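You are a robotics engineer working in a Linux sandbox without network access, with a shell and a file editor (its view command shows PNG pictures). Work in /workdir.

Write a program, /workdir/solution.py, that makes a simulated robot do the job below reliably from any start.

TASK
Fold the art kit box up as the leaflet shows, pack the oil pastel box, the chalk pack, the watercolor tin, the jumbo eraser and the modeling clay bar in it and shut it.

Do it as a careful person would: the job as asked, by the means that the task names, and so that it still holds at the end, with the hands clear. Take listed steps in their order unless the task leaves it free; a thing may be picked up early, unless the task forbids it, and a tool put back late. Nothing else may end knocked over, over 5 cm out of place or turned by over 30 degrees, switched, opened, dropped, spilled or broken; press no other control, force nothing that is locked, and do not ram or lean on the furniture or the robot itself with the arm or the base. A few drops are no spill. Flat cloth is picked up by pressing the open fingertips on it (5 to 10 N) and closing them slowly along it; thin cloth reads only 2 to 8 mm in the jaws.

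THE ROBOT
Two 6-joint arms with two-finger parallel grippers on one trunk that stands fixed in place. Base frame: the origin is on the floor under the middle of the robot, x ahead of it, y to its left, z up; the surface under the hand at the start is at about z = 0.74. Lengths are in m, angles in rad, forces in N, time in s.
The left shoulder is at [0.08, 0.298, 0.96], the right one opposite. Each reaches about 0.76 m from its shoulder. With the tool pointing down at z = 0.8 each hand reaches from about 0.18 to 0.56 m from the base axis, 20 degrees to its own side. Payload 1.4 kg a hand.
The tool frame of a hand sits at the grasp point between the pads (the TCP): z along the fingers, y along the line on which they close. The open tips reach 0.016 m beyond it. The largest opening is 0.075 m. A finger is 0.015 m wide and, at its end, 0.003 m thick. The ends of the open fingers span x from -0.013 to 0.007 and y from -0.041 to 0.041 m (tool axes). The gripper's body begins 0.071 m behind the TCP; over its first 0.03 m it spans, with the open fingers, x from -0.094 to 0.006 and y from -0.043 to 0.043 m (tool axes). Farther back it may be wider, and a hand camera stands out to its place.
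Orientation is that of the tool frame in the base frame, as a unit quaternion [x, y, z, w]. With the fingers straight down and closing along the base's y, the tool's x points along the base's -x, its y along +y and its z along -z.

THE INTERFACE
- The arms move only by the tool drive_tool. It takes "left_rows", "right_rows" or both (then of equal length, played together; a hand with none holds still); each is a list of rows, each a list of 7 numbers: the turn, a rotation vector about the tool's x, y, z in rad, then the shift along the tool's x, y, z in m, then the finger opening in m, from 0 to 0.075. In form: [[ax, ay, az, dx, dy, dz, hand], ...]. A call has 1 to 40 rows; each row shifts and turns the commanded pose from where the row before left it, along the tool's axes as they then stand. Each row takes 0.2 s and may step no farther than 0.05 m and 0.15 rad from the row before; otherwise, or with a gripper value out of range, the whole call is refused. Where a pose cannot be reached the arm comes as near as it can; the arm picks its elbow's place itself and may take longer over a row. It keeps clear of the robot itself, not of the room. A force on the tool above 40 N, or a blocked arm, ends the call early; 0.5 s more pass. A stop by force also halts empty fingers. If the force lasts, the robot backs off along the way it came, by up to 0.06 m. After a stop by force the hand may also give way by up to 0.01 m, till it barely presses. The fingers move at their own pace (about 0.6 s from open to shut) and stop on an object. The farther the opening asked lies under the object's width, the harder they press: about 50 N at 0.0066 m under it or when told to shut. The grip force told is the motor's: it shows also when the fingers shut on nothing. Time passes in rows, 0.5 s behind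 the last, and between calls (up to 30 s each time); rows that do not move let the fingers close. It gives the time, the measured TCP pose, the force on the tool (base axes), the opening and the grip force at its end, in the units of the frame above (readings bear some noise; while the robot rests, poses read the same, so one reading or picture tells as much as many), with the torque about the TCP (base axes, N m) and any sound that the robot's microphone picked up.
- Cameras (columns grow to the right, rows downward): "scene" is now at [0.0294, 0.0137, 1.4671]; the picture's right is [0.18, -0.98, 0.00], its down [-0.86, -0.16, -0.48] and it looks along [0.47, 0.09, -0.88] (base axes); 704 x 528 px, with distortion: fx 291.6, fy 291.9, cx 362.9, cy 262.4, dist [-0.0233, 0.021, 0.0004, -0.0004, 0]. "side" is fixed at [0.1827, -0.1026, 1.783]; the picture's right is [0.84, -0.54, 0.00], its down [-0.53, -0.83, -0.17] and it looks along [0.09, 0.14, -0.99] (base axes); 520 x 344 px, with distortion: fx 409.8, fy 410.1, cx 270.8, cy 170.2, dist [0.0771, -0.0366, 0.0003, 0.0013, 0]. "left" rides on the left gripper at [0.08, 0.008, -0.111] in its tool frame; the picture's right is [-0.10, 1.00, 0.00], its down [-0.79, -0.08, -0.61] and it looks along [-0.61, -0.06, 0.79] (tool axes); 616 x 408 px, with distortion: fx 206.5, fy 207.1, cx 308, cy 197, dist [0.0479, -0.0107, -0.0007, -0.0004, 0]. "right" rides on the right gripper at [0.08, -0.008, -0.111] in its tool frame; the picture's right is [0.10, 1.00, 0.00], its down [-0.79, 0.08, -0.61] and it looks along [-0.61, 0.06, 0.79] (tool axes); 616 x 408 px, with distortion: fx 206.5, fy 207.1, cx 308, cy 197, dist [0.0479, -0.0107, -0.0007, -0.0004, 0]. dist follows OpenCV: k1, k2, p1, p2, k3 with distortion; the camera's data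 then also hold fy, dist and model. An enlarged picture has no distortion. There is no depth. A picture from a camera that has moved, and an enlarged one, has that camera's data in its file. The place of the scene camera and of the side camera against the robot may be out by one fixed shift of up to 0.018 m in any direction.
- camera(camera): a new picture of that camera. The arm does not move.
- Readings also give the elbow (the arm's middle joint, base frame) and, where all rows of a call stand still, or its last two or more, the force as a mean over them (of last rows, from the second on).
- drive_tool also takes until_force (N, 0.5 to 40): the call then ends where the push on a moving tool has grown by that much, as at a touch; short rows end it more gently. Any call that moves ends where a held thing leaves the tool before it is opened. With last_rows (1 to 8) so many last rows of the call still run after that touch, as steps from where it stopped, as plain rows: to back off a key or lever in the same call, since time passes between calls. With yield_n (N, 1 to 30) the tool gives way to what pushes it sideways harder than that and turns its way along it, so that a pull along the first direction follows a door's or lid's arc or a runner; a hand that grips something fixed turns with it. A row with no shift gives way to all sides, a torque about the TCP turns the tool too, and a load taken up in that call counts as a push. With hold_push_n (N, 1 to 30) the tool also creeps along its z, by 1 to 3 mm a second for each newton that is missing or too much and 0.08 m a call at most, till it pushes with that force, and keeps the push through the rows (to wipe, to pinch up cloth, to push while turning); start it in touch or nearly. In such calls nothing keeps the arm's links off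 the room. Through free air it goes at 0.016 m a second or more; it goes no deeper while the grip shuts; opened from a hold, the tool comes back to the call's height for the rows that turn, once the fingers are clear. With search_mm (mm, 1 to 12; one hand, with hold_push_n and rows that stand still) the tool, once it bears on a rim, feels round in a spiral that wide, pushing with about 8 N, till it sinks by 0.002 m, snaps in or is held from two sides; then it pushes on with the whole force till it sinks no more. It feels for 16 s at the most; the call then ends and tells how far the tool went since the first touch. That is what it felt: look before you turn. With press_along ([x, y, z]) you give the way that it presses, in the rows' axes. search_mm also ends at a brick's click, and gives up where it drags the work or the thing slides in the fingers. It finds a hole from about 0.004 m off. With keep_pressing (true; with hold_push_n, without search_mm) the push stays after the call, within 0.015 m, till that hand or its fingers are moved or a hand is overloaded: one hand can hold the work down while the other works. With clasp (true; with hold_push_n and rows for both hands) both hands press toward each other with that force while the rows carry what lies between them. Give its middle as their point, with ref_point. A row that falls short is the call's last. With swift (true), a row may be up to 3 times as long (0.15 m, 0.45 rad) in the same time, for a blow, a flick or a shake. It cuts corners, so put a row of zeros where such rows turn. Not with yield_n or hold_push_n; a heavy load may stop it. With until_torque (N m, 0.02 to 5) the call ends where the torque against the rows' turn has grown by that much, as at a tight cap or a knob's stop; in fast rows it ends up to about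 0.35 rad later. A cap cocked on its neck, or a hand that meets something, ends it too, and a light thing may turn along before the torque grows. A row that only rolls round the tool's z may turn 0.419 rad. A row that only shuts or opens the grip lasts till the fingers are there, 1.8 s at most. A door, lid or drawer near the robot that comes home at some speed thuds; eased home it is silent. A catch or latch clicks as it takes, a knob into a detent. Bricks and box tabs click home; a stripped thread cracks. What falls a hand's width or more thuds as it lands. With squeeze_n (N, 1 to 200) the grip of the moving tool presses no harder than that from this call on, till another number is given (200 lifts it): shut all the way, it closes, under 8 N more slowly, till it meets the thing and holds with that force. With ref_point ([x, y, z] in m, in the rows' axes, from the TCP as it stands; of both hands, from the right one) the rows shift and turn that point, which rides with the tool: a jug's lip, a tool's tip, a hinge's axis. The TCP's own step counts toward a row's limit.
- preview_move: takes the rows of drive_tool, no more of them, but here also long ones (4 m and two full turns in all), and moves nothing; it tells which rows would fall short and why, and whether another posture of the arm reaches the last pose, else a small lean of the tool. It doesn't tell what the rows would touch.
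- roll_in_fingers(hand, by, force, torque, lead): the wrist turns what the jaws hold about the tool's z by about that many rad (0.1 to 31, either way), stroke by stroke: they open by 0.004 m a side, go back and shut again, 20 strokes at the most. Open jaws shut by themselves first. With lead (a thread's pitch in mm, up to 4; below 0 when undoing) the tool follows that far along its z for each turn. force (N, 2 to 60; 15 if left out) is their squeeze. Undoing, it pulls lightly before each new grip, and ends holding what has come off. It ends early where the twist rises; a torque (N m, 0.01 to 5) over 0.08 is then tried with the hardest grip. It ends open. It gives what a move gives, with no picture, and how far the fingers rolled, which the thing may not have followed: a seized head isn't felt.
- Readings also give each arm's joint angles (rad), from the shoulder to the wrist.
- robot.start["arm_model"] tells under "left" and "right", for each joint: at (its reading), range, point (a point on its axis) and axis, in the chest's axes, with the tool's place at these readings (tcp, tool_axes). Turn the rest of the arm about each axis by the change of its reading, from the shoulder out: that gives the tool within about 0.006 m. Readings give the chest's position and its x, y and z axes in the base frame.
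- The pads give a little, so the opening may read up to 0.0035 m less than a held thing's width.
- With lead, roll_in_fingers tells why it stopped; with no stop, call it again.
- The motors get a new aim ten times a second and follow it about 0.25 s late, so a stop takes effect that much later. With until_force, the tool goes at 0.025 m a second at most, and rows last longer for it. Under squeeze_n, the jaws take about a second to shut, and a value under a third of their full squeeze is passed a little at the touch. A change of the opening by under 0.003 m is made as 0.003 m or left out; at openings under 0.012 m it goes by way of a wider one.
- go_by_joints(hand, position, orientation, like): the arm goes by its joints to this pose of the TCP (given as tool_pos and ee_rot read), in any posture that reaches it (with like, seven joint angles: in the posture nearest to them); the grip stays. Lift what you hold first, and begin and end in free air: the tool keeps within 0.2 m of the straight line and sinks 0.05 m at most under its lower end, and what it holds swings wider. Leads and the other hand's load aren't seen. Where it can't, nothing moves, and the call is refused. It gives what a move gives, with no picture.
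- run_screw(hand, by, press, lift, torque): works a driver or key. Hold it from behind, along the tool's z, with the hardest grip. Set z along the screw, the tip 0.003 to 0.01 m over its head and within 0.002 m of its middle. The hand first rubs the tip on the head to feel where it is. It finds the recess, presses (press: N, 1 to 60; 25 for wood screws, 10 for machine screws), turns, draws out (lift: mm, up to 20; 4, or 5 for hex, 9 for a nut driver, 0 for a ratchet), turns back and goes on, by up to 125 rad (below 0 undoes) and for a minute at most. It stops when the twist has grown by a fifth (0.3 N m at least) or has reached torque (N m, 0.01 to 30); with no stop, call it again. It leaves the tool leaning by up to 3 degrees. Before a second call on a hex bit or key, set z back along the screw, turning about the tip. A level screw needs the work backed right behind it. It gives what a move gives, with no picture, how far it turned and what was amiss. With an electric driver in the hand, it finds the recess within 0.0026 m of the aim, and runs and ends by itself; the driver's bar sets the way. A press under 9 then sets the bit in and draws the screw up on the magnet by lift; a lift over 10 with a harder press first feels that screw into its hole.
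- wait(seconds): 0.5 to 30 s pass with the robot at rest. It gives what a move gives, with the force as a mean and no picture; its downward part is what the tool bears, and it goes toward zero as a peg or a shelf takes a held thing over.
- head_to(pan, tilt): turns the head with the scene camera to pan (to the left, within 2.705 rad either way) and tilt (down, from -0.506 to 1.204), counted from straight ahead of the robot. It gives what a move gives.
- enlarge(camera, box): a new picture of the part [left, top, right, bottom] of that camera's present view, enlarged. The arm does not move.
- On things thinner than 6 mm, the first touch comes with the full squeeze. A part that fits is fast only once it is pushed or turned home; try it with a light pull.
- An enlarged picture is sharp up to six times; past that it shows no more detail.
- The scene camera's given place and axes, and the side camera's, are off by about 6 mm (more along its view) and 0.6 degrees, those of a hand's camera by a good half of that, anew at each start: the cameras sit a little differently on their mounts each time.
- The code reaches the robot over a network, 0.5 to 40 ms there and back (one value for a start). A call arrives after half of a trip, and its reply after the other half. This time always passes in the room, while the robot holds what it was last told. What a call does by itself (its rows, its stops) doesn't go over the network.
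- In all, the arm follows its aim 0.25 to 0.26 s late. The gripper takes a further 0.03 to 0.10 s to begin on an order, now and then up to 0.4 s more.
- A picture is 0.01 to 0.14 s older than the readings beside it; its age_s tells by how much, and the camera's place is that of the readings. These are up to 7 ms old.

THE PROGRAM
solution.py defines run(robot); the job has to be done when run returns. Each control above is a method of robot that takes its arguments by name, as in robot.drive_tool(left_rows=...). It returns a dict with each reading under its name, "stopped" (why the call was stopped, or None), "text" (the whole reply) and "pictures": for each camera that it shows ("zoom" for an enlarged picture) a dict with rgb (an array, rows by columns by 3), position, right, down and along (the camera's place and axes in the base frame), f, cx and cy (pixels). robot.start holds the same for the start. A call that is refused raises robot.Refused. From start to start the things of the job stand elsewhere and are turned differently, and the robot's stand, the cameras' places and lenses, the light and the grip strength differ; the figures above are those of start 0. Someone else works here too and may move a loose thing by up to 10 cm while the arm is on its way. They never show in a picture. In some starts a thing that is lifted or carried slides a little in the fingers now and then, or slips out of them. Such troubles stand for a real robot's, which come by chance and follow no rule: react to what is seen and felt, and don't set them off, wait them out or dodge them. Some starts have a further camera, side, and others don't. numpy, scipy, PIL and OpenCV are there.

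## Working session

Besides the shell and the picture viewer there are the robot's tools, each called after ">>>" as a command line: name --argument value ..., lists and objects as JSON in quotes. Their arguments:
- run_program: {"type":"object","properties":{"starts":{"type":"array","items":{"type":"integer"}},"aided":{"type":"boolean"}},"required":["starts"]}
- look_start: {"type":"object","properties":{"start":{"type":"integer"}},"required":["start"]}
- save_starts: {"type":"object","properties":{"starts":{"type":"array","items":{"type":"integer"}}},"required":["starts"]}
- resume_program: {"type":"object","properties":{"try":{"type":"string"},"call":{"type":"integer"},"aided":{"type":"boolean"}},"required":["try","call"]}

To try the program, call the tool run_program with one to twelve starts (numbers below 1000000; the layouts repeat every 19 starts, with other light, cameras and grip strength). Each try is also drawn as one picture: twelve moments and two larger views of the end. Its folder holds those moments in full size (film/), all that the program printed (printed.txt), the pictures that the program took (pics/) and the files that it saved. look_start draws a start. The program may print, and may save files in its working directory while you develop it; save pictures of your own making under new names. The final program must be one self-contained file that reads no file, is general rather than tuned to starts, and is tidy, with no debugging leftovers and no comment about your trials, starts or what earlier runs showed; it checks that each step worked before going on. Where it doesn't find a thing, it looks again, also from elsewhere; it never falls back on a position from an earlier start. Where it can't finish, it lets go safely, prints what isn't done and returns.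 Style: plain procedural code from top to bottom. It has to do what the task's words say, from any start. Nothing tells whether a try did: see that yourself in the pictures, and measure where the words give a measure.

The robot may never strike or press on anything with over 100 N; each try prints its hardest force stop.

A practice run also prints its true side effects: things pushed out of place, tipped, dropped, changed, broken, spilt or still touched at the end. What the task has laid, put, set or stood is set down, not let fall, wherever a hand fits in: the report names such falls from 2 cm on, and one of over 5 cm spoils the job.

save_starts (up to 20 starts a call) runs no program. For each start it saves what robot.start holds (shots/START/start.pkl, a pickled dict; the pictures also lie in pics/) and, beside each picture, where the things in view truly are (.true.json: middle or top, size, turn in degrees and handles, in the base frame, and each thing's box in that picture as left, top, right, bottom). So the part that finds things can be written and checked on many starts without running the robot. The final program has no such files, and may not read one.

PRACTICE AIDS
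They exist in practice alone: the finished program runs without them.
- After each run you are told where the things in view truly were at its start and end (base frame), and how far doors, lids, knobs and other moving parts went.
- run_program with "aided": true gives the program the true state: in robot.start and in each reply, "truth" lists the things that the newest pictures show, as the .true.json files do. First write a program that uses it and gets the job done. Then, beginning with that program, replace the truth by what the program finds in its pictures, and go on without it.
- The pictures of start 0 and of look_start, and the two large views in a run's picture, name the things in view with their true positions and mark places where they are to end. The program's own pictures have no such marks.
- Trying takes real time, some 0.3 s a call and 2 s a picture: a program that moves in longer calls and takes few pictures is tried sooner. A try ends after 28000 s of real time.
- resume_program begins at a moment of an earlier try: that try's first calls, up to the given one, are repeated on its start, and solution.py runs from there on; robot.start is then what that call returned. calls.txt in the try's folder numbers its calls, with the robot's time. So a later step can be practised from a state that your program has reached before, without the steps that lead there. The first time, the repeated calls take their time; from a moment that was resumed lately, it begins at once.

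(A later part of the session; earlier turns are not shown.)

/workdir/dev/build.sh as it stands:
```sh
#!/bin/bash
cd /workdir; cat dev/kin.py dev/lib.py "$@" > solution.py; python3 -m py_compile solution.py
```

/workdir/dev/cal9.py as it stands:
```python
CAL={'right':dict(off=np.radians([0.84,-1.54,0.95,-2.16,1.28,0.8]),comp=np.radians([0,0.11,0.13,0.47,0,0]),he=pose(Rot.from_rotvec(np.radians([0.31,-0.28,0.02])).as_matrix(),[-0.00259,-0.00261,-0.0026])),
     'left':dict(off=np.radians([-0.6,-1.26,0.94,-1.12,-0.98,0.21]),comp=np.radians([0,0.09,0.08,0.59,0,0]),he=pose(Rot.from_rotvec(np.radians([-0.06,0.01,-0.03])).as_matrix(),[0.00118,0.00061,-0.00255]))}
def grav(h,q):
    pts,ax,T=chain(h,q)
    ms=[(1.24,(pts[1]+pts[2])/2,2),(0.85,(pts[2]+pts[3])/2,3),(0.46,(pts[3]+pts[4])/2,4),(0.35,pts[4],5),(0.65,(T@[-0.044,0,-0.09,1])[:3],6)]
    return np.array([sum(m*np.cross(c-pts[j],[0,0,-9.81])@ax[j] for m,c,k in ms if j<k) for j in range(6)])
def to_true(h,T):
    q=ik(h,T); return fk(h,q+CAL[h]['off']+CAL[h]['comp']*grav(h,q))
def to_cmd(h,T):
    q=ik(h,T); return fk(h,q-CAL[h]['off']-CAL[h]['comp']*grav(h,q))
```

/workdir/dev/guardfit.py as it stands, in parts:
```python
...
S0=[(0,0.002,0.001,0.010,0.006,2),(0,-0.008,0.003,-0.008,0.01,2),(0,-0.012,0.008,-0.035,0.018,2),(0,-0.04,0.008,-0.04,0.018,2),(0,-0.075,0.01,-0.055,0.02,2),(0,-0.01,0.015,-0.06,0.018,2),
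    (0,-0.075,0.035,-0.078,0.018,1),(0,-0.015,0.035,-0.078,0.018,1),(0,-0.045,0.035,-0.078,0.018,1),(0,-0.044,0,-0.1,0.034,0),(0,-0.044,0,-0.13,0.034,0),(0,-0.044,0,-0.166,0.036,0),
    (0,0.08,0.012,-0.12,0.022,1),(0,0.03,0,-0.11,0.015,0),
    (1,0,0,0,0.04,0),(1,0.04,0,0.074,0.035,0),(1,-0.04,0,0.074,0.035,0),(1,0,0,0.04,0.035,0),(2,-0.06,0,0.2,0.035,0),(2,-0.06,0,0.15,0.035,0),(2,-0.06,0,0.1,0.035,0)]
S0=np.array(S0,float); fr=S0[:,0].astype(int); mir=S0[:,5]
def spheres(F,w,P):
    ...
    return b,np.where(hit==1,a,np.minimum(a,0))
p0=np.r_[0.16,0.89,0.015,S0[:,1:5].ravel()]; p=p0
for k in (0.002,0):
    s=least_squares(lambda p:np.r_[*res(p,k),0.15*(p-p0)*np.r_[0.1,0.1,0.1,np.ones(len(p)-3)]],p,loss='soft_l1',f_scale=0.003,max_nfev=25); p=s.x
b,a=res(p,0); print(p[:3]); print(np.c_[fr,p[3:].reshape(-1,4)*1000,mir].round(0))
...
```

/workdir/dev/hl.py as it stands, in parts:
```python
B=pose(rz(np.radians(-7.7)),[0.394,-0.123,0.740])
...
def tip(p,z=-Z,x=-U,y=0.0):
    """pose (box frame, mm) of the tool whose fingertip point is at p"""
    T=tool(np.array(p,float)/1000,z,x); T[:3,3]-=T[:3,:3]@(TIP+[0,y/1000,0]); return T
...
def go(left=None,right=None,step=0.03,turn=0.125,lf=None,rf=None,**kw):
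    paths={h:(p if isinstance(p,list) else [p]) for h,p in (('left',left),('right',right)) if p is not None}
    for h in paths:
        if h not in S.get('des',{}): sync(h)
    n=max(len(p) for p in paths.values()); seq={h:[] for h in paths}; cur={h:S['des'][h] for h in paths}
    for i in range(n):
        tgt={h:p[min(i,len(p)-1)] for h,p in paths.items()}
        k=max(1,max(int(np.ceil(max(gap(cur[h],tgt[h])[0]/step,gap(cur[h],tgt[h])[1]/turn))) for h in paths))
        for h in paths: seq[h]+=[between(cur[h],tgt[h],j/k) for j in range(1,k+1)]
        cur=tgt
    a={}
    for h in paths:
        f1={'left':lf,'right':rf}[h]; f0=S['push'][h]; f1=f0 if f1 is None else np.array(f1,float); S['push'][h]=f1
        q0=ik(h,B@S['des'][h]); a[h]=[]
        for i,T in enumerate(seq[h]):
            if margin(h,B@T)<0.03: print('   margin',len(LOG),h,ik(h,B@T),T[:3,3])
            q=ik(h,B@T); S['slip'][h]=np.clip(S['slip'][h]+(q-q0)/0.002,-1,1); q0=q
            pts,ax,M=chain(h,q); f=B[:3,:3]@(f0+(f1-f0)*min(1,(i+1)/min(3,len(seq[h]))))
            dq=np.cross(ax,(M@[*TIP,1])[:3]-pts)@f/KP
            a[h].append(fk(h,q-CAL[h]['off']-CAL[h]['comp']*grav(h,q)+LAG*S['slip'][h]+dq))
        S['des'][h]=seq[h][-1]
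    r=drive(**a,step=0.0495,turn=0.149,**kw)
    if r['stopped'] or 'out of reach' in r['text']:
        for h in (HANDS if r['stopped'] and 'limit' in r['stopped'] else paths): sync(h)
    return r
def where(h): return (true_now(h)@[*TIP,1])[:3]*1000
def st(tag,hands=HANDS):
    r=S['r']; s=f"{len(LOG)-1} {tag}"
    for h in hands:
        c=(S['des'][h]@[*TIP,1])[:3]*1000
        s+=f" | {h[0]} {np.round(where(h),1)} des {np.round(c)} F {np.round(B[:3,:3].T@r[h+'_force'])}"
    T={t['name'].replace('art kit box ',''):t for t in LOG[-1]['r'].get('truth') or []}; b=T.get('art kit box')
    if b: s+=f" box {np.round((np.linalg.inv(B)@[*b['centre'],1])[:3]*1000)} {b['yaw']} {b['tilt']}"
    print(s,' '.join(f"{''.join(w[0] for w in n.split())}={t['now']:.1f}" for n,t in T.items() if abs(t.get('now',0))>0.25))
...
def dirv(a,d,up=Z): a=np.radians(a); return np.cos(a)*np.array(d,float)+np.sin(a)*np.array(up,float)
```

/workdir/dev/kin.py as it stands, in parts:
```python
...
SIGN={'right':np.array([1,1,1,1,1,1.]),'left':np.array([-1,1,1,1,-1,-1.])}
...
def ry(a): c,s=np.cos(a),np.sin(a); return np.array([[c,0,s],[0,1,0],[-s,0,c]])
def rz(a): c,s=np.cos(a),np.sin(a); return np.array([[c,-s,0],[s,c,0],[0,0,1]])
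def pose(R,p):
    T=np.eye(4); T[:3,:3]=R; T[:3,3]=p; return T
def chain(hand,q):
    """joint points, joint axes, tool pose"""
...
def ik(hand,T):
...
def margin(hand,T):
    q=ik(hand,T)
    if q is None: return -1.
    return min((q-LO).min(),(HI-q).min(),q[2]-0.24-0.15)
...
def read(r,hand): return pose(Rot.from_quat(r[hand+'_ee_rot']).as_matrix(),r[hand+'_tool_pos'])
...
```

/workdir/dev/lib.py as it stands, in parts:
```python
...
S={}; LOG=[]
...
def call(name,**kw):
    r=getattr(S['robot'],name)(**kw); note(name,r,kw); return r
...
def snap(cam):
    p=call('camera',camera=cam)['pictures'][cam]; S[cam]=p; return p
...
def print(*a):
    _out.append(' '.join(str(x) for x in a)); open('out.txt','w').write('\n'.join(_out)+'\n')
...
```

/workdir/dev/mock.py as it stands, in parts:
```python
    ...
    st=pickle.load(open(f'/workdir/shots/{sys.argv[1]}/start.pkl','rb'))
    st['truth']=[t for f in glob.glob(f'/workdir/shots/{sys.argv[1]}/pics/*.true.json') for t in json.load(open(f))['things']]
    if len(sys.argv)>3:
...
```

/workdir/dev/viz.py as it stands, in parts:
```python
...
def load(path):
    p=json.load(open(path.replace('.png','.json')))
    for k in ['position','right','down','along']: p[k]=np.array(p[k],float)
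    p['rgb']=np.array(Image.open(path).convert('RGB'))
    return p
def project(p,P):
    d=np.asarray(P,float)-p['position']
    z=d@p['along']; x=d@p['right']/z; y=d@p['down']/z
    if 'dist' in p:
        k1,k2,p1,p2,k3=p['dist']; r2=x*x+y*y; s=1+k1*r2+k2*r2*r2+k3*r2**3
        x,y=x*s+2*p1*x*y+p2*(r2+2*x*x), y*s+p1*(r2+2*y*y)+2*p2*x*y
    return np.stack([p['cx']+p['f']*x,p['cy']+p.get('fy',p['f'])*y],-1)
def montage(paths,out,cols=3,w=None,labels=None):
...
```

```bash
cd /workdir; d=$(ls -dt runs/* | head -1); cut -c1-200 $d/out.txt; ls $d/pics | grep png | tr '\n' ' '
```

```text
7 down | l [138.9 108.3   5.8] des [140. 110.   5.] F [ 1. -0.  2.] | r [ 152.1 -154.6    4.7] des [ 152. -156.    5.] F [ 2. -1.  2.] box [-0.  0.  1.] 172.0 0 
8 down | l [134.6 108.1  -1.5] des [140. 110.   3.] F [-4.  2. 13.] | r [ 150.9 -154.5   -0.5] des [ 152. -156.    0.] F [-0. -1.  1.] box [-0.  0.  2.] 172.0 0 
9 push | r [ 148.2 -143.1   -2.8] des [ 152. -151.   -1.] F [-1. -3.  2.] box [-0.  0.  2.] 172.0 0 
11 lift | r [ 146.9 -134.4   11.2] des [ 152. -149.   15.] F [ 8. -1. -2.] box [-0.  0.  2.] 172.0 0 lbe=0.5
13 released | r [ 149.1 -159.    11.5] des [ 152. -162.   15.] F [ 4.  1. -2.] box [-0.  0.  2.] 172.0 0 lbe=0.5
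15 down | r [ 150.7 -155.7   -0.2] des [ 152. -156.    0.] F [ 1. -0.  1.] box [-0.  0.  2.] 172.0 0 lbe=0.5
16 push | r [ 147.5 -142.8   -2.7] des [ 152. -151.   -1.] F [-4. -3.  1.] box [-0.  0.  2.] 172.0 0 
18 lift | r [ 146.6 -132.2   14.6] des [ 152. -149.   15.] F [ 8. -0. -3.] box [-0.  0.  2.] 172.0 0 lbe=0.7
20 released | r [ 150.5 -160.8   14.5] des [ 152. -162.   15.] F [ 5.  0. -1.] box [-0.  0.  2.] 172.0 0 lbe=0.7
22 down | r [ 151.2 -155.3   -0.1] des [ 152. -156.    0.] F [0. 0. 2.] box [-0.  0.  2.] 172.0 0 lbe=0.7
23 push | r [ 148.2 -142.8   -2.9] des [ 152. -151.   -1.] F [-5. -3.  4.] box [-0.  0.  2.] 172.0 0 
25 lift | r [ 149.1 -140.2   11.9] des [ 152. -149.   15.] F [ 8. -2. -3.] box [-0.  0.  2.] 172.0 0 
27 released | r [ 149.8 -158.3   13.6] des [ 152. -162.   15.] F [-6. -0. -1.] box [-0.  0.  2.] 172.0 0 
29 down | r [ 150.4 -153.5   -0.7] des [ 152. -156.    0.] F [-4. -1.  2.] box [-0.  0.  2.] 172.0 0 
33 down | l [-2.6 70.2  3.1] des [-0. 70.  3.] F [-0.  3. 15.] | r [   0.2 -366.3   -0.6] des [   0. -367.    0.] F [ 0. -1.  2.] box [-0.  1.  1.] 173.0 0 
36 push | r [   0.4 -358.     0.1] des [   0. -363.    0.] F [ 5. -7. -0.] box [-0.  1.  1.] 173.0 0 
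37 lift | r [  -1.7 -349.5   23.8] des [   0. -362.   22.] F [-3.  2.  1.] box [-0.  1.  1.] 173.0 0 
39 lift | r [  -4.3 -345.2   45.3] des [   0. -359.   45.] F [ 2. -1. -2.] box [-0.  1.  1.] 173.0 0 
41 lift | r [  -2.3 -333.5   90.3] des [   0. -347.   91.] F [-1.  0. -2.] box [-0.  1.  1.] 173.0 0 
43 lift | r [  -0.7 -314.8  133.6] des [   0. -327.  133.] F [ 0. -1. -2.] box [-0.  1.  1.] 173.0 0 
45 lift | r [  -1.  -290.8  171.4] des [   0. -300.  172.] F [-0. -1. -3.] box [-0.  1.  1.] 173.0 0 
000_left.png 000_right.png 000_scene.png 000_side.png 004_side.png 005_right.png 009_right.png 016_right.png 019_right.png 029_right.png 032_right.png 042_right.png 045_right.png 061_side.png 062_scene.png 067_right.png 070_right.png 073_right.png 076_right.png 080_right.png 081_scene.png 
```

```bash
cd /workdir; python3 - <<'E'
import sys; sys.path.insert(0,'dev')
from viz import *
fs=['runs/016_start9/pics/016_right.png','runs/016_start9/pics/019_right.png','runs/016_start9/pics/042_right.png','runs/011_start9/pics/010_right.png','runs/011_start9/pics/012_right.png','runs/011_start9/pics/021_right.png']
ims=[np.array(Image.open(f).convert('RGB').crop((262,135,362,215)).resize((500,400),Image.BICUBIC)) for f in fs]
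ims=[(255*(i/255.)**0.6).astype(np.uint8) for i in ims]
montage(ims,'/tmp/m.png',cols=3,labels=fs)
E
```

```text
(no output)
```

View /tmp/m.png

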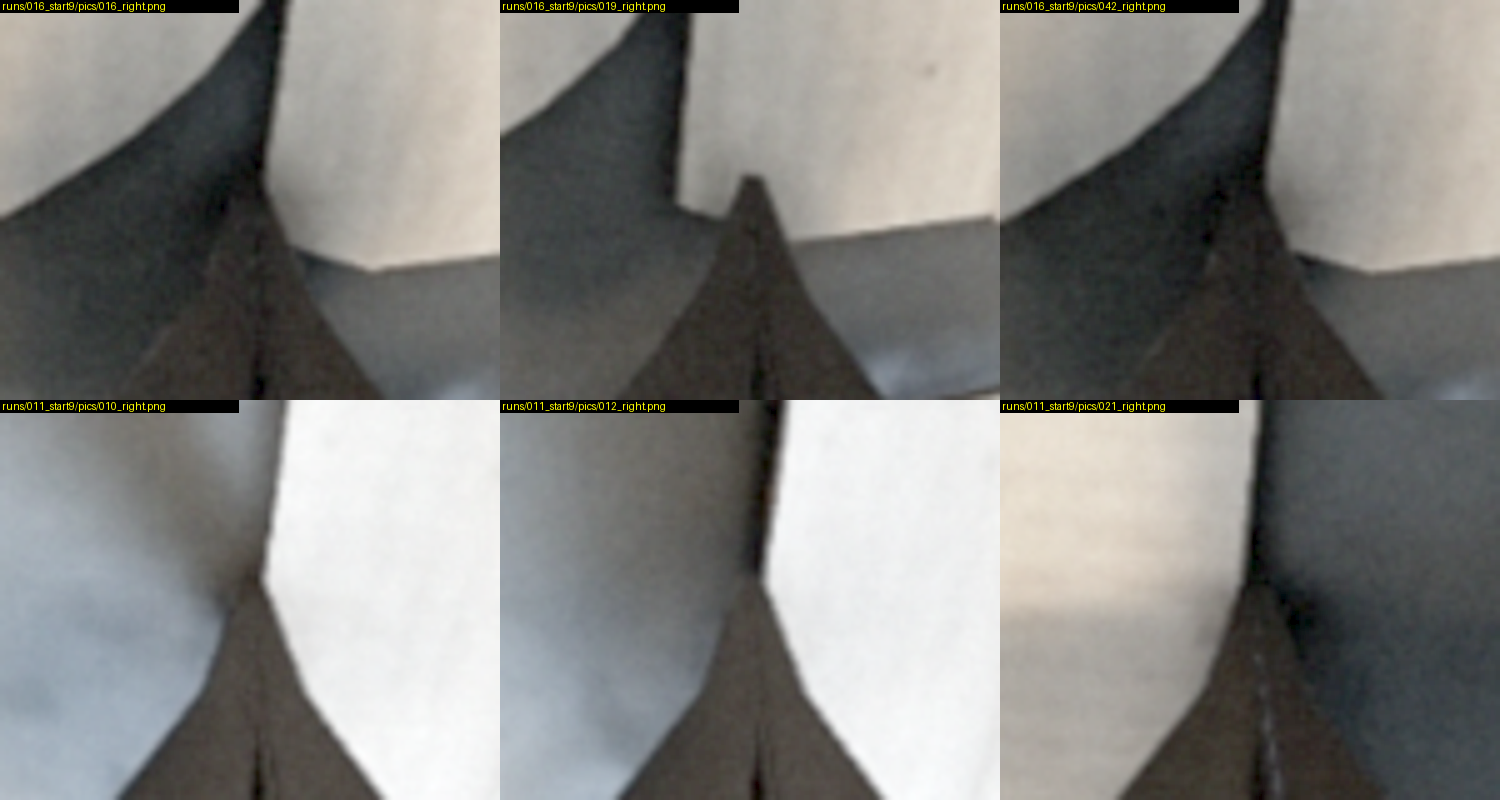

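```bash
cd /workdir; sed -i "s/r=drive(\*\*a,step=0.0495,turn=0.149,\*\*kw)/r=drive(**a,step=0.149 if kw.get('swift') else 0.0495,turn=0.149,**kw)/" dev/hl.py
cat > dev/e5.py <<'E'
def now(n): return S['truth'][n]['now']
def main():
    call('head_to',pan=-0.2,tilt=1.15)
    L=lambda z: tip([140,110,z],z=dirv(55,[0.7,-0.7,0],-Z),x=V)
    R=lambda p: tip(p,z=[0.1,0.3,-1],x=-U)
    go(L(150),R([100,-200,120]),lw=0,rw=0); snap('side'); snap('right')
    go(L(20),R([142,-156,30])); snap('right')
    go(L(5),step=0.015); go(L(3),lf=[0,0,-18],step=0.002); st('down')
    for op,lean,down,push,lift,sw in [(0,17,3,8,45,0),(0,17,3,8,100,1),(0,35,3,8,45,0),(1,8,3,6,15,0),(1,8,3,6,45,0),(1,25,3,6,15,0),(1,25,3,6,45,0),(1,25,12,10,15,0),(1,45,3,6,15,0),(1,45,3,6,45,0),(1,45,12,10,15,0),(1,55,5,10,15,0)]:
        zz=dirv(lean,[0.1,0,-1],V)
        R=lambda p: tip(p,z=zz,x=-U,y=-38.5*op)
        dv=(np.linalg.inv(B)@[*S['truth']['art kit box']['centre'],1])[1]*1000
        e=-148.2+dv
        go(right=R([142,e-7,20]),rw=0.075*op); go(right=R([142,e-7,4])); go(right=R([142,e-6,0]),rf=[0,0,-1.5],step=0.002)
        a=where('right')
        go(right=R([142,e-1,0]),rf=[0,4,-1.5]); go(right=R([142,e-1,0]),rf=[0,push,-down]); b=where('right'); snap('right'); n0=now('left back ear')
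        go(right=R([142,e+1,lift]),rf=[0,push,0],step=0.14,**({'swift':True} if sw else {})); n1=now('left back ear'); c=where('right'); snap('right')
        go(right=R([142,e-15,lift]),rf=[0,0,0]); n2=now('left back ear')
        print((op,lean,down,push,lift,sw),round(dv,1),a.round(1),b.round(1),c.round(1),n0,n1,n2,now('left side'))
        R=lambda p: tip(p,z=[0.1,0.3,-1],x=-U)
        if n2>0.7:
            go(right=R([142,-120,80]),rw=0); go(right=R([142,-135,10])); go(right=R([142,-135,2]),step=0.004); go(right=R([142,-135,20])); print('  reset',now('left back ear'))
            if now('left back ear')>3: break
E
dev/build.sh dev/cal9.py dev/hl.py dev/e5.py; sed -i "s/glob.glob(f'\/workdir\/shots\/{sys.argv\[1\]}\/pics\/\*.true.json')/glob.glob(f'\/workdir\/shots\/*\/pics\/*.true.json')+glob.glob(f'\/workdir\/shots\/{sys.argv[1]}\/pics\/*.true.json')/" dev/mock.py; python3 dev/mock.py 9
```

```text
mock ok 116 calls 76 s
```

>>> run_program --starts '[9]' --aided true

```text
start 9: the program ran to its end; ended at 43 s after 100 calls; force stops 0; side effects: art box left front ear is still touched; picture: runs/017_start9/film.png
truly, at the start (base frame, m): art kit box middle [0.394, -0.123, 0.741], turned 172.0 degrees; oil pastel box middle [0.494, 0.243, 0.754], turned -76.0 degrees; art kit box inside top [0.394, -0.125, 0.743], turned 172.0 degrees; chalk pack middle [0.416, 0.239, 0.755], turned -80.0 degrees; watercolor tin middle [0.347, 0.213, 0.753], turned -76.0 degrees; jumbo eraser middle [0.281, 0.212, 0.754], turned -80.0 degrees; modeling clay bar middle [0.227, 0.188, 0.755], turned -76.0 degrees; art kit box right side middle [0.257, -0.105, 0.741], turned to 0.0 degrees (shut 90.0, open 0.0); art kit box right front ear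 middle [0.273, 0.012, 0.741], turned to -0.0 degrees (shut 90.0, open 0.0); art kit box front wall middle [0.41, -0.006, 0.741], turned to -0.0 degrees (shut 90.0, open 0.0); art kit box wall top middle [0.414, 0.024, 0.741], turned to -0.0 degrees (shut 90.0, open 0.0); supplies mat middle [0.366, 0.223, 0.742], turned -78.0 degrees; art kit box right back ear middle [0.242, -0.221, 0.741], turned to 0.0 degrees (shut 90.0, open 0.0); art kit box inner wall middle [0.418, 0.053, 0.741], turned to -0.0 degrees (shut 90.0, open 0.0); art kit box back wall middle [0.378, -0.24, 0.741], turned to -0.0 degrees (shut 90.0, open 0.0); art kit box left front ear middle [0.546, -0.025, 0.741], turned to -0.0 degrees (shut 90.0, open 0.0)
truly, at the end (base frame, m): art kit box middle [0.394, -0.12, 0.742], turned 172.0 degrees; oil pastel box middle [0.494, 0.243, 0.754], turned -76.0 degrees; art kit box inside top [0.393, -0.122, 0.743], turned 172.0 degrees; chalk pack middle [0.416, 0.239, 0.755], turned -80.0 degrees; watercolor tin middle [0.347, 0.213, 0.753], turned -76.0 degrees; jumbo eraser middle [0.281, 0.212, 0.754], turned -80.0 degrees; modeling clay bar middle [0.227, 0.188, 0.755], turned -76.0 degrees; art kit box left front ear middle [0.547, -0.024, 0.741], turned to -0.0 degrees (shut 90.0, open 0.0); art kit box left back ear middle [0.513, -0.257, 0.744], turned to 5.1 degrees (shut 90.0, open 0.0); art kit box left lid wing middle [0.485, -0.371, 0.741], turned to 0.0 degrees (shut 90.0, open 0.0); art kit box left side middle [0.53, -0.141, 0.742], turned to -0.1 degrees (shut 90.0, open 0.0); art kit box front wall middle [0.411, -0.003, 0.742], turned to 0.1 degrees (shut 90.0, open 0.0); art kit box wall top middle [0.416, 0.026, 0.742], turned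 to -0.0 degrees (shut 90.0, open 0.0); art kit box back wall middle [0.376, -0.237, 0.742], turned to -0.2 degrees (shut 90.0, open 0.0); art kit box inner wall middle [0.42, 0.055, 0.742], turned to -0.0 degrees (shut 90.0, open 0.0); art kit box lid middle [0.36, -0.349, 0.742], turned to 0.1 degrees (shut 90.0, open 0.0)
truly, parts that move: art kit box right side turns from 90 (shut) to 0 (open) degrees: 0 at the start, 0 to 0 on the way, 0 at the end; art kit box right front ear turns from 90 (shut) to 0 (open) degrees: -0 at the start, -0 to -0 on the way, -0 at the end; art kit box front wall turns from 90 (shut) to 0 (open) degrees: -0 at the start, -0 to 0.1 on the way, 0.1 at the end; art kit box wall top turns from 90 (shut) to 0 (open) degrees: -0 at the start, -0 to -0 on the way, -0 at the end; art kit box right back ear turns from 90 (shut) to 0 (open) degrees: 0 at the start, 0 to 0 on the way, 0 at the end; art kit box inner wall turns from 90 (shut) to 0 (open) degrees: -0 at the start, -0 to -0 on the way, -0 at the end; art kit box back wall turns from 90 (shut) to 0 (open) degrees: -0 at the start, -0.2 to -0 on the way, -0.2 at the end; art kit box left front ear turns from 90 (shut) to 0 (open) degrees: -0 at the start, -0 to -0 on the way, -0 at the end
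```

```bash
cd /workdir; d=$(ls -dt runs/* | head -1); cut -c1-200 $d/out.txt; ls $d/pics | grep png | tr '\n' ' '
```

```text
8 down | l [132.8 110.   -3.8] des [140. 110.   3.] F [-5.  2. 21.] | r [ 141.2 -155.1   29.1] des [ 142. -156.   30.] F [-6. -1.  1.] box [-0.  0.  2.] 172.0 0 
(0, 17, 3, 8, 45, 0) 0.0 [ 138.8 -153.8   -3.3] [ 138.3 -141.6   -3.1] [ 135.4 -106.4   48.7] -0.0 -0.1 -0.1 -0.1
(0, 17, 3, 8, 100, 1) 1.0 [ 138.7 -152.9   -3. ] [ 136.9 -141.5   -3.1] [ 136.5 -105.7  116.8] -0.1 -0.0 -0.0 -0.1
(0, 35, 3, 8, 45, 0) 1.8 [ 139.1 -151.7   -2.2] [ 136.4 -128.6    3.7] [ 135.6 -109.7   54.7] -0.0 -0.0 -0.0 -0.1
(1, 8, 3, 6, 15, 0) 3.0 [ 138.  -113.4    1.4] [ 138.2 -103.2    2.2] [ 138.7 -101.5   14.9] -0.1 11.7 -0.1 -0.1
(1, 8, 3, 6, 45, 0) 3.0 [ 139.5 -114.1    1.3] [ 138.4 -103.3    2. ] [141.  -77.5  51.6] -0.1 5.8 5.8 -0.1
  reset 5.1
000_left.png 000_right.png 000_scene.png 000_side.png 004_side.png 005_right.png 009_right.png 025_right.png 028_right.png 042_right.png 045_right.png 059_right.png 062_right.png 076_right.png 079_right.png 093_right.png 097_right.png 
```

```bash
cd /workdir
python3 - <<'E'
s=open('dev/guardfit.py').read()
a=s.index("S0=[(0,"); b=s.index("S0=np.array(S0")
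s=s[:a]+"""S0=[(0,0.002,0.001,0.010,0.005,2),(0,0.0,0.003,-0.012,0.008,2),(0,-0.0,0.012,-0.04,0.016,2),(0,-0.04,0.01,-0.035,0.014,2),(0,-0.08,0.015,-0.06,0.016,2),(0,-0.005,0.02,-0.06,0.016,2),
    (0,-0.08,0.04,-0.075,0.016,1),(0,-0.01,0.04,-0.075,0.016,1),(0,-0.044,0,-0.1,0.034,0),(0,-0.044,0,-0.13,0.034,0),(0,-0.044,0,-0.166,0.036,0),
    (0,0.085,0.008,-0.12,0.02,1),(0,0.035,0,-0.115,0.012,0),
    (1,0,0.015,0,0.04,1),(1,0.03,0,0.074,0.03,0),(1,-0.06,0,0.074,0.038,0),(1,-0.05,0,0.035,0.035,0),(2,-0.06,0,0.2,0.035,0),(2,-0.06,0,0.15,0.035,0),(2,-0.06,0,0.1,0.035,0)]
"""+s[b:]
s=s.replace("p0=np.r_[0.16,0.89,0.015,","p0=np.r_[0.165,0.88,0.005,").replace("0.15*(p-p0)*np.r_[0.1,0.1,0.1,np.ones(len(p)-3)]],p,loss='soft_l1',f_scale=0.003,max_nfev=25)","0.25*(p-p0)*np.r_[0.1,0.1,2,np.ones(len(p)-3)]],p,loss='soft_l1',f_scale=0.006,max_nfev=20)")
open('dev/guardfit.py','w').write(s)
E
time python3 dev/guardfit.py
```

```text
[ 0.16   0.869 -0.008]
[[   0.    4.    6.   17.    4.    2.]
 [   0.    3.  -12.  -18.    8.    2.]
 [   0.   16.   -2.  -33.    7.    2.]
 [   0.  -39.    9.  -27.    9.    2.]
 [   0.  -95.   22.  -53.    4.    2.]
 [   0.    4.   26.  -63.    5.    2.]
 [   0.  -89.   58.  -63.   10.    1.]
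 [   0.    7.   59.  -54.    9.    1.]
 [   0.  -34.    0. -101.    7.    0.]
 [   0.  -40.    0. -153.   33.    0.]
 [   0.  -51.    0. -155.   32.    0.]
 [   0.  100.    4. -125.    6.    1.]
 [   0.   31.   -0. -110.    7.    0.]
 [   1.   -3.    3.   15.   50.    1.]
 [   1.   13.    0.   64.   29.    0.]
 [   1.  -71.    0.   78.   35.    0.]
 [   1.  -67.    0.   51.   36.    0.]
 [   2.  -58.   -0.  206.   47.    0.]
 [   2.  -60.    0.  150.   35.    0.]
 [   2.  -60.    0.  100.   35.    0.]]
[-20.965  -5.748  -2.3    -0.055   1.718  10.104  38.405] [-7.854 -3.843 -1.564  0.075  1.974  5.227 18.189] [-3.956 -3.701 -2.929 -2.426 -2.394 -2.315 -2.195 -1.654 -1.618 -1.599]
real	0m56.410s
user	0m53.289s
sys	0m5.793s
```

```bash
cd /workdir; cat > dev/guard.py <<'E'
BALLS=np.array([(0,4,4,14,4,2),(0,3,2,-15,6,2),(0,6,6,-35,10,2),(0,-39,9,-27,9,2),(0,-92,22,-53,7,2),(0,4,26,-63,6,2),(0,-89,58,-63,10,1),(0,7,59,-54,9,1),
 (0,-44,0,-105,32,0),(0,-45,0,-153,36,0),(0,88,4,-120,20,1),(0,35,0,-112,10,0),(1,-3,3,15,50,1),(1,13,0,64,29,0),(1,-71,0,78,35,0),(1,-67,0,51,36,0),(2,-58,0,206,47,0),(2,-60,0,150,35,0),(2,-60,0,100,35,0)],float)
def balls(h,T,w):
    q=ik(h,T); pts,ax,_=chain(h,q); R3=rz(SIGN[h][0]*q[0])@ry(q[1]+q[2])
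    F=np.array([T,pose(R3@ry(q[3]),pts[3]),pose(R3,pts[2])])
    P=np.r_[BALLS,BALLS[BALLS[:,5]>0]]; c=P[:,1:4]/1000; c[:,1]+=(P[:,5]==2)*w/2; c[len(BALLS):,1]*=-1
    G=F[P[:,0].astype(int)]
    return np.einsum('kij,kj->ki',G[:,:3,:3],c)+G[:,:3,3],P[:,4]/1000
def body_gap(h,T,w):
    c,r=balls(h,T,w); dx=c[:,0]-0.160; dz=c[:,2]-0.869
    return (np.where((dx>0)&(dz>0),np.hypot(dx,dz),np.maximum(dx,dz))-r).min()
def arm_gap(TL,wl,TR,wr):
    a,ra=balls('left',TL,wl); b,rb=balls('right',TR,wr)
    return (np.linalg.norm(a[:,None]-b[None],axis=2)-ra[:,None]-rb[None]).min()+0.008
E
cat dev/kin.py dev/lib.py dev/guard.py dev/cal9.py dev/hl.py > /tmp/t.py; cat >> /tmp/t.py <<'E'
import builtins; print=builtins.print
for v in (-60,-20):
  for xs in (-1,1):
    TR=B@tip([-170,v,0],z=[0.12,0.15,-1],x=xs*V,y=38.5*-xs)
    print(v,xs,'tcp',(np.linalg.inv(B)@TR)[:3,3],margin('right',TR),body_gap('right',TR,0.075) if margin('right',TR)>0 else None)
    if margin('right',TR)<0: continue
    for hp in ([60,v],[140,v],[60,40],[0,60]):
        TL=B@tip([*hp,3],z=dirv(45,[0.3,-1,0],-Z),x=V)
        print('  ',hp,round(margin('left',TL),2),arm_gap(TL,0,TR,0.075) if margin('left',TL)>0 else None)
E
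python3 /tmp/t.py
```

```text
-60 -1 tcp [-0.1337 -0.0614  0.0204] 0.48900764008359543 0.015765107758734333
   [60, -60] 0.81 0.02460532298736772
   [140, -60] -1.0 None
   [60, 40] 1.03 0.04461025293477018
   [0, 60] 1.05 0.020659119183588967
-60 1 tcp [-0.1336 -0.0633  0.0202] -0.029841450825321303 None
-20 -1 tcp [-0.1337 -0.0214  0.0204] 0.6220917076809411 0.021124555175466
   [60, -20] 1.0 0.026561127692279148
   [140, -20] 0.33 0.080745198073819
   [60, 40] 1.03 0.04983196848435538
   [0, 60] 1.05 -0.0027755945904611775
-20 1 tcp [-0.1336 -0.0233  0.0202] -0.20040436353034208 None
```

```bash
cd /workdir; cat > dev/e5.py <<'E'
def now(n): return S['truth'][n]['now']
def boxnow():
    t=S['truth']['art kit box']; return (np.linalg.inv(B)@[*t['centre'],1])[:2]*1000
def series(name,R,hinge,n,Lp,targets):
    n=np.array(n,float)
    for th in targets:
        h=np.array([*(hinge+boxnow()),1.5]); a0=now(name)
        def E(a,r=Lp): a=np.radians(a); return h+r*(np.cos(a)*n+np.sin(a)*Z)+2.5*(np.sin(a)*n-np.cos(a)*Z)
        if a0<40:
            e=E(a0); z0=max(0,e[2]-8); e[2]=z0
            go(right=R(e+8*n+[0,0,20])); go(right=R(e+8*n+[0,0,4])); go(right=R(e+7*n),rf=[0,0,-1.5*(z0==0)],step=0.002)
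            go(right=R(e+1*n),rf=-5*n+[0,0,-1.5*(z0==0)])
            go(right=[R(E(a)-[0,0,min(8,E(a0)[2])]) for a in np.arange(a0+12,min(th,55)+1,6)],rf=-4*n)
            print('  lifted',now(name),where('right').round(1))
        else:
            go(right=R(E(a0-25,Lp+12))); go(right=R(E(a0-15,Lp-12)))
        if th>55: go(right=[R(E(a,Lp-12)) for a in np.arange(max(70,a0),th+1,10)],rf=[0,0,0])
        a1=now(name); p=where('right'); snap('right')
        go(right=[R(E(a,Lp-12 if th>55 else Lp)+(th<=55)*3*n) for a in np.arange(th,max(0,th-61),-10)],rf=[0,0,0]) if th>80 else None
        go(right=R(where('right')+45*n),rf=[0,0,0]); a2=now(name); call('wait',seconds=3)
        print(name,th,'from',a0,'held',a1,p.round(1),'released',a2,now(name),'box',boxnow().round(1),S['truth']['art kit box']['tilt'])
        go(right=R(where('right')*[1,1,0]+[0,0,90]))
def main():
    call('head_to',pan=-0.2,tilt=1.15)
    L=lambda z: tip([140,110,z],z=dirv(55,[0.7,-0.7,0],-Z),x=V)
    R=lambda p: tip(p,z=dirv(8,[0.1,0,-1],V),x=-U,y=-38.5)
    go(L(150),R([100,-200,120]),lw=0,rw=0.075); snap('side'); snap('right')
    go(L(20),R([142,-156,30])); snap('right')
    go(L(5),step=0.015); go(L(3),lf=[0,0,-15],step=0.002); st('down')
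    series('left back ear',R,np.array([142,-88.2]),-V,60,[25,45,90,120,150])
    L=lambda z: tip([70,-20,z],z=dirv(45,[0.3,-1,0],-Z),x=V)
    R=lambda p: tip(p,z=[0.12,0.15,-1],x=-V,y=38.5)
    go(tip([140,110,60],z=dirv(55,[0.7,-0.7,0],-Z),x=V),lf=[0,0,0]); go(right=[R([-60,-100,130]),R([-160,-20,100])]); go(L(60)); snap('right')
    go(L(5),step=0.015); go(L(3),lf=[0,0,-15],step=0.002); st('down')
    series('right side',R,np.array([-111.2,-20]),-U,52.6,[25,45,90,120])
E
dev/build.sh dev/cal9.py dev/hl.py dev/e5.py; python3 dev/mock.py 9
```

```text
mock ok 105 calls 98 s
```

>>> run_program --starts '[9]' --aided true

```text
start 9: the program ran to its end; ended at 83 s after 121 calls; force stops 0; side effects: art box is still touched; picture: runs/018_start9/film.png
truly, at the start (base frame, m): art kit box middle [0.394, -0.123, 0.741], turned 172.0 degrees; oil pastel box middle [0.494, 0.243, 0.754], turned -76.0 degrees; art kit box inside top [0.394, -0.125, 0.743], turned 172.0 degrees; chalk pack middle [0.416, 0.239, 0.755], turned -80.0 degrees; watercolor tin middle [0.347, 0.213, 0.753], turned -76.0 degrees; jumbo eraser middle [0.281, 0.212, 0.754], turned -80.0 degrees; modeling clay bar middle [0.227, 0.188, 0.755], turned -76.0 degrees; art kit box right side middle [0.257, -0.105, 0.741], turned to 0.0 degrees (shut 90.0, open 0.0); art kit box right front ear middle [0.273, 0.012, 0.741], turned to -0.0 degrees (shut 90.0, open 0.0); art kit box front wall middle [0.41, -0.006, 0.741], turned to -0.0 degrees (shut 90.0, open 0.0); art kit box wall top middle [0.414, 0.024, 0.741], turned to -0.0 degrees (shut 90.0, open 0.0); supplies mat middle [0.366, 0.223, 0.742], turned -78.0 degrees; art kit box right back ear middle [0.242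, -0.221, 0.741], turned to 0.0 degrees (shut 90.0, open 0.0); art kit box inner wall middle [0.418, 0.053, 0.741], turned to -0.0 degrees (shut 90.0, open 0.0); art kit box back wall middle [0.378, -0.24, 0.741], turned to -0.0 degrees (shut 90.0, open 0.0); art kit box left front ear middle [0.546, -0.025, 0.741], turned to -0.0 degrees (shut 90.0, open 0.0)
truly, at the end (base frame, m): art kit box middle [0.402, -0.121, 0.742], turned 172.0 degrees; oil pastel box middle [0.494, 0.243, 0.754], turned -76.0 degrees; art kit box inside top [0.402, -0.123, 0.743], turned 172.0 degrees; chalk pack middle [0.416, 0.239, 0.755], turned -80.0 degrees; watercolor tin middle [0.347, 0.213, 0.753], turned -76.0 degrees; jumbo eraser middle [0.281, 0.212, 0.754], turned -80.0 degrees; modeling clay bar middle [0.227, 0.188, 0.755], turned -76.0 degrees; art kit box right side middle [0.266, -0.102, 0.742], turned to -0.0 degrees (shut 90.0, open 0.0); art kit box left side middle [0.539, -0.14, 0.742], turned to 0.1 degrees (shut 90.0, open 0.0); art kit box left back ear middle [0.526, -0.237, 0.769], turned to 70.8 degrees (shut 90.0, open 0.0); art kit box right back ear middle [0.25, -0.219, 0.742], turned to 0.0 degrees (shut 90.0, open 0.0); art kit box back wall middle [0.386, -0.238, 0.742], turned to 0.0 degrees (shut 90.0, open 0.0); art kit box right front ear middle [0.282, 0.014, 0.742], turned to 0.2 degrees (shut 90.0, open 0.0); art kit box front wall middle [0.419, -0.004, 0.742], turned to 0.0 degrees (shut 90.0, open 0.0); art kit box left front ear middle [0.555, -0.024, 0.742], turned to 0.0 degrees (shut 90.0, open 0.0); art kit box wall top middle [0.423, 0.026, 0.742], turned to -0.0 degrees (shut 90.0, open 0.0)
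truly, parts that move: art kit box right side turns from 90 (shut) to 0 (open) degrees: 0 at the start, 0 to 0 on the way, -0 at the end; art kit box right front ear turns from 90 (shut) to 0 (open) degrees: -0 at the start, -0 to 0.2 on the way, 0.2 at the end; art kit box front wall turns from 90 (shut) to 0 (open) degrees: -0 at the start, -0 to 0.2 on the way, 0 at the end; art kit box wall top turns from 90 (shut) to 0 (open) degrees: -0 at the start, -0 to -0 on the way, -0 at the end; art kit box right back ear turns from 90 (shut) to 0 (open) degrees: 0 at the start, 0 to 0 on the way, 0 at the end; art kit box inner wall turns from 90 (shut) to 0 (open) degrees: -0 at the start, -0 to -0 on the way, -0 at the end; art kit box back wall turns from 90 (shut) to 0 (open) degrees: -0 at the start, -0.2 to -0 on the way, 0 at the end; art kit box left front ear turns from 90 (shut) to 0 (open) degrees: -0 at the start, -0 to -0 on the way, 0 at the end
```

```bash
cd /workdir; d=$(ls -dt runs/* | head -1); cut -c1-200 $d/out.txt; ls $d/pics | grep png | tr '\n' ' '
```

```text
8 down | l [134.1 110.1  -2.4] des [140. 110.   3.] F [-1.  0. 18.] | r [ 142.5 -117.2   34.5] des [ 142. -118.   35.] F [-5. -1.  1.] box [-0.  0.  2.] 172.0 0 
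  lifted 3.4 [137.9 -90.4  28.5]
left back ear 25 from 0.0 held 3.4 [137.9 -90.4  28.5] released 3.4 3.4 box [-0.  0.] 0
  lifted 48.5 [137.9 -85.3  44.5]
left back ear 45 from 3.4 held 48.5 [137.9 -85.3  44.5] released 19.8 19.8 box [-0.  0.] 0
  lifted 60.7 [139.8 -74.7  47.5]
left back ear 90 from 19.8 held 79.9 [141.2 -56.7  53.9] released 39.3 39.3 box [1.  0.1] 0
  lifted 65.6 [139.9 -69.3  44.9]
left back ear 120 from 39.3 held 108.0 [141.6 -31.1  50.7] released 54.1 54.1 box [1.  0.1] 0
left back ear 150 from 54.1 held 139.3 [143.  -10.6  33.7] released 79.2 79.0 box [1.  0.1] 0
   ! stopped in row 3 (left hand): the arm was blocked (hand on something outside); the commanded pose is now the measured one ['stopped in row 3 (left hand): the arm was blocked (hand on something ou
62 down | l [ 77.1 -29.3   7.1] des [ 77. -29.   7.] F [ 1. -0.  0.] | r [-122.3  -19.6  102.6] des [-122.  -20.  105.] F [-0.  0.  0.] box [-4.  1.  1.] 173.0 0 lbe=70.9
  lifted -0.0 [-108.4   -7.2   35.7]
PREVIEW 69 right hand would fall short: row 1 (row 1: the arm would meet the other arm; short by 0.01 m and 0.087 rad; no clear posture reaches the last pose from here; it does with the tool turned by
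000_left.png 000_right.png 000_scene.png 000_side.png 004_side.png 005_right.png 009_right.png 025_right.png 043_right.png 063_right.png 085_right.png 101_right.png 117_right.png 133_right.png 
```

```bash
cd /workdir
python3 - <<'E'
import json,glob,numpy as np
for s in range(19):
    T={}
    for f in glob.glob(f'shots/{s}/pics/*.true.json'):
        for t in json.load(open(f))['things']: T[t['name']]=t
    b=T['art kit box']; a=np.radians(b['yaw']-180); R=np.array([[np.cos(a),np.sin(a)],[-np.sin(a),np.cos(a)]])
    out=f"{s:2d} box {b['centre'][0]:.3f} {b['centre'][1]:.3f} {(b['yaw']%360)-180:5.0f}"
    for n,t in T.items():
        if n.startswith('art kit') or n in('oil pastel box','chalk pack','watercolor tin','jumbo eraser','modeling clay bar'): continue
        c=R@(np.array(t.get('centre',t.get('top'))[:2])-b['centre'][:2])*1000
        out+=f" | {n[:7]} ({c[0]:.0f},{c[1]:.0f}) {(t.get('yaw',0)-b['yaw']+180)%180-90:.0f}"
    print(out)
print(T.keys()); print(T.get('box leaflet'))
E
```

```text
 0 box 0.408 -0.028   -36 | supplie (-215,226) 48
 1 box 0.348 -0.221    17
 2 box 0.451 -0.140   -28 | supplie (-176,250) 29
 3 box 0.478 -0.107   -14 | supplie (-105,407) 48
 4 box 0.318 -0.240     4
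 5 box 0.388 -0.118    14 | supplie (97,284) -4
 6 box 0.362 -0.227    -2 | supplie (-21,389) -6
 7 box 0.371 -0.050     2 | supplie (22,305) -2
 8 box 0.413 -0.118   -10 | supplie (-37,362) 20
 9 box 0.394 -0.123    -8 | supplie (-76,339) 20
10 box 0.347 -0.227   -25 | supplie (-111,299) 26
11 box 0.391 -0.215   -10 | supplie (-82,349) 6
12 box 0.463 -0.250    -1 | supplie (-21,403) 1
13 box 0.474 -0.145   -22
14 box 0.419 -0.046    -7 | supplie (38,303) 11
15 box 0.485 -0.250   -15 | supplie (-95,361) 16
16 box 0.346 -0.015   -30 | supplie (-123,288) 19
17 box 0.382 -0.216    -4
18 box 0.488 -0.094   -27 | supplie (-108,321) 35
dict_keys(['art kit box', 'oil pastel box', 'art kit box inside', 'chalk pack', 'watercolor tin', 'jumbo eraser', 'modeling clay bar', 'art kit box right back ear', 'art kit box right side', 'art kit box right front ear', 'supplies mat', 'art kit box right lid wing', 'art kit box back wall', 'art kit box lid', 'art kit box inner wall', 'art kit box wall top'])
None
```

```bash
cd /workdir; cat > dev/top.py <<'E'
import sys; sys.path.insert(0,'/workdir/dev')
from viz import *
def top(p,res=0.003,x=(0.1,0.85),y=(-0.7,0.55),z=0.742):
    X,Y=np.meshgrid(np.arange(x[1],x[0],-res),np.arange(y[1],y[0],-res),indexing='ij')
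    uv=project(p,np.stack([X,Y,np.full_like(X,z)],-1)).astype(np.float32)-0.5
    return cv2.remap(p['rgb'],uv[...,0],uv[...,1],cv2.INTER_LINEAR)
E
python3 - <<'E'
import sys; sys.path.insert(0,'dev')
from top import *
ims=[];lab=[]
for s in range(19):
    im=top(load(f'shots/{s}/pics/000_scene.png'),0.0033)
    b=[t for f in glob.glob(f'shots/{s}/pics/*.true.json') for t in json.load(open(f))['things'] if t['name']=='art kit box'][0]
    a=np.radians(b['yaw']-180); R=np.array([[np.cos(a),-np.sin(a)],[np.sin(a),np.cos(a)]])
    for poly in ([(-164,-148),(164,-148),(164,147),(-164,147)],[(-108,-362),(108,-362),(108,204),(-108,204)]):
        P=np.array(poly)/1000@R.T+b['centre'][:2]
        cv2.polylines(im,[np.c_[(0.55-P[:,1])/0.0033,(0.85-P[:,0])/0.0033].round().astype(np.int32)],True,(255,0,255),1)
    cv2.line(im,(0,int(0.69/0.0033)),(400,int(0.69/0.0033)),(255,255,0),1)
    ims.append(im);lab.append(str(s))
montage(ims,'/tmp/m.png',cols=4,labels=lab)
E
```

```text
(no output)
```

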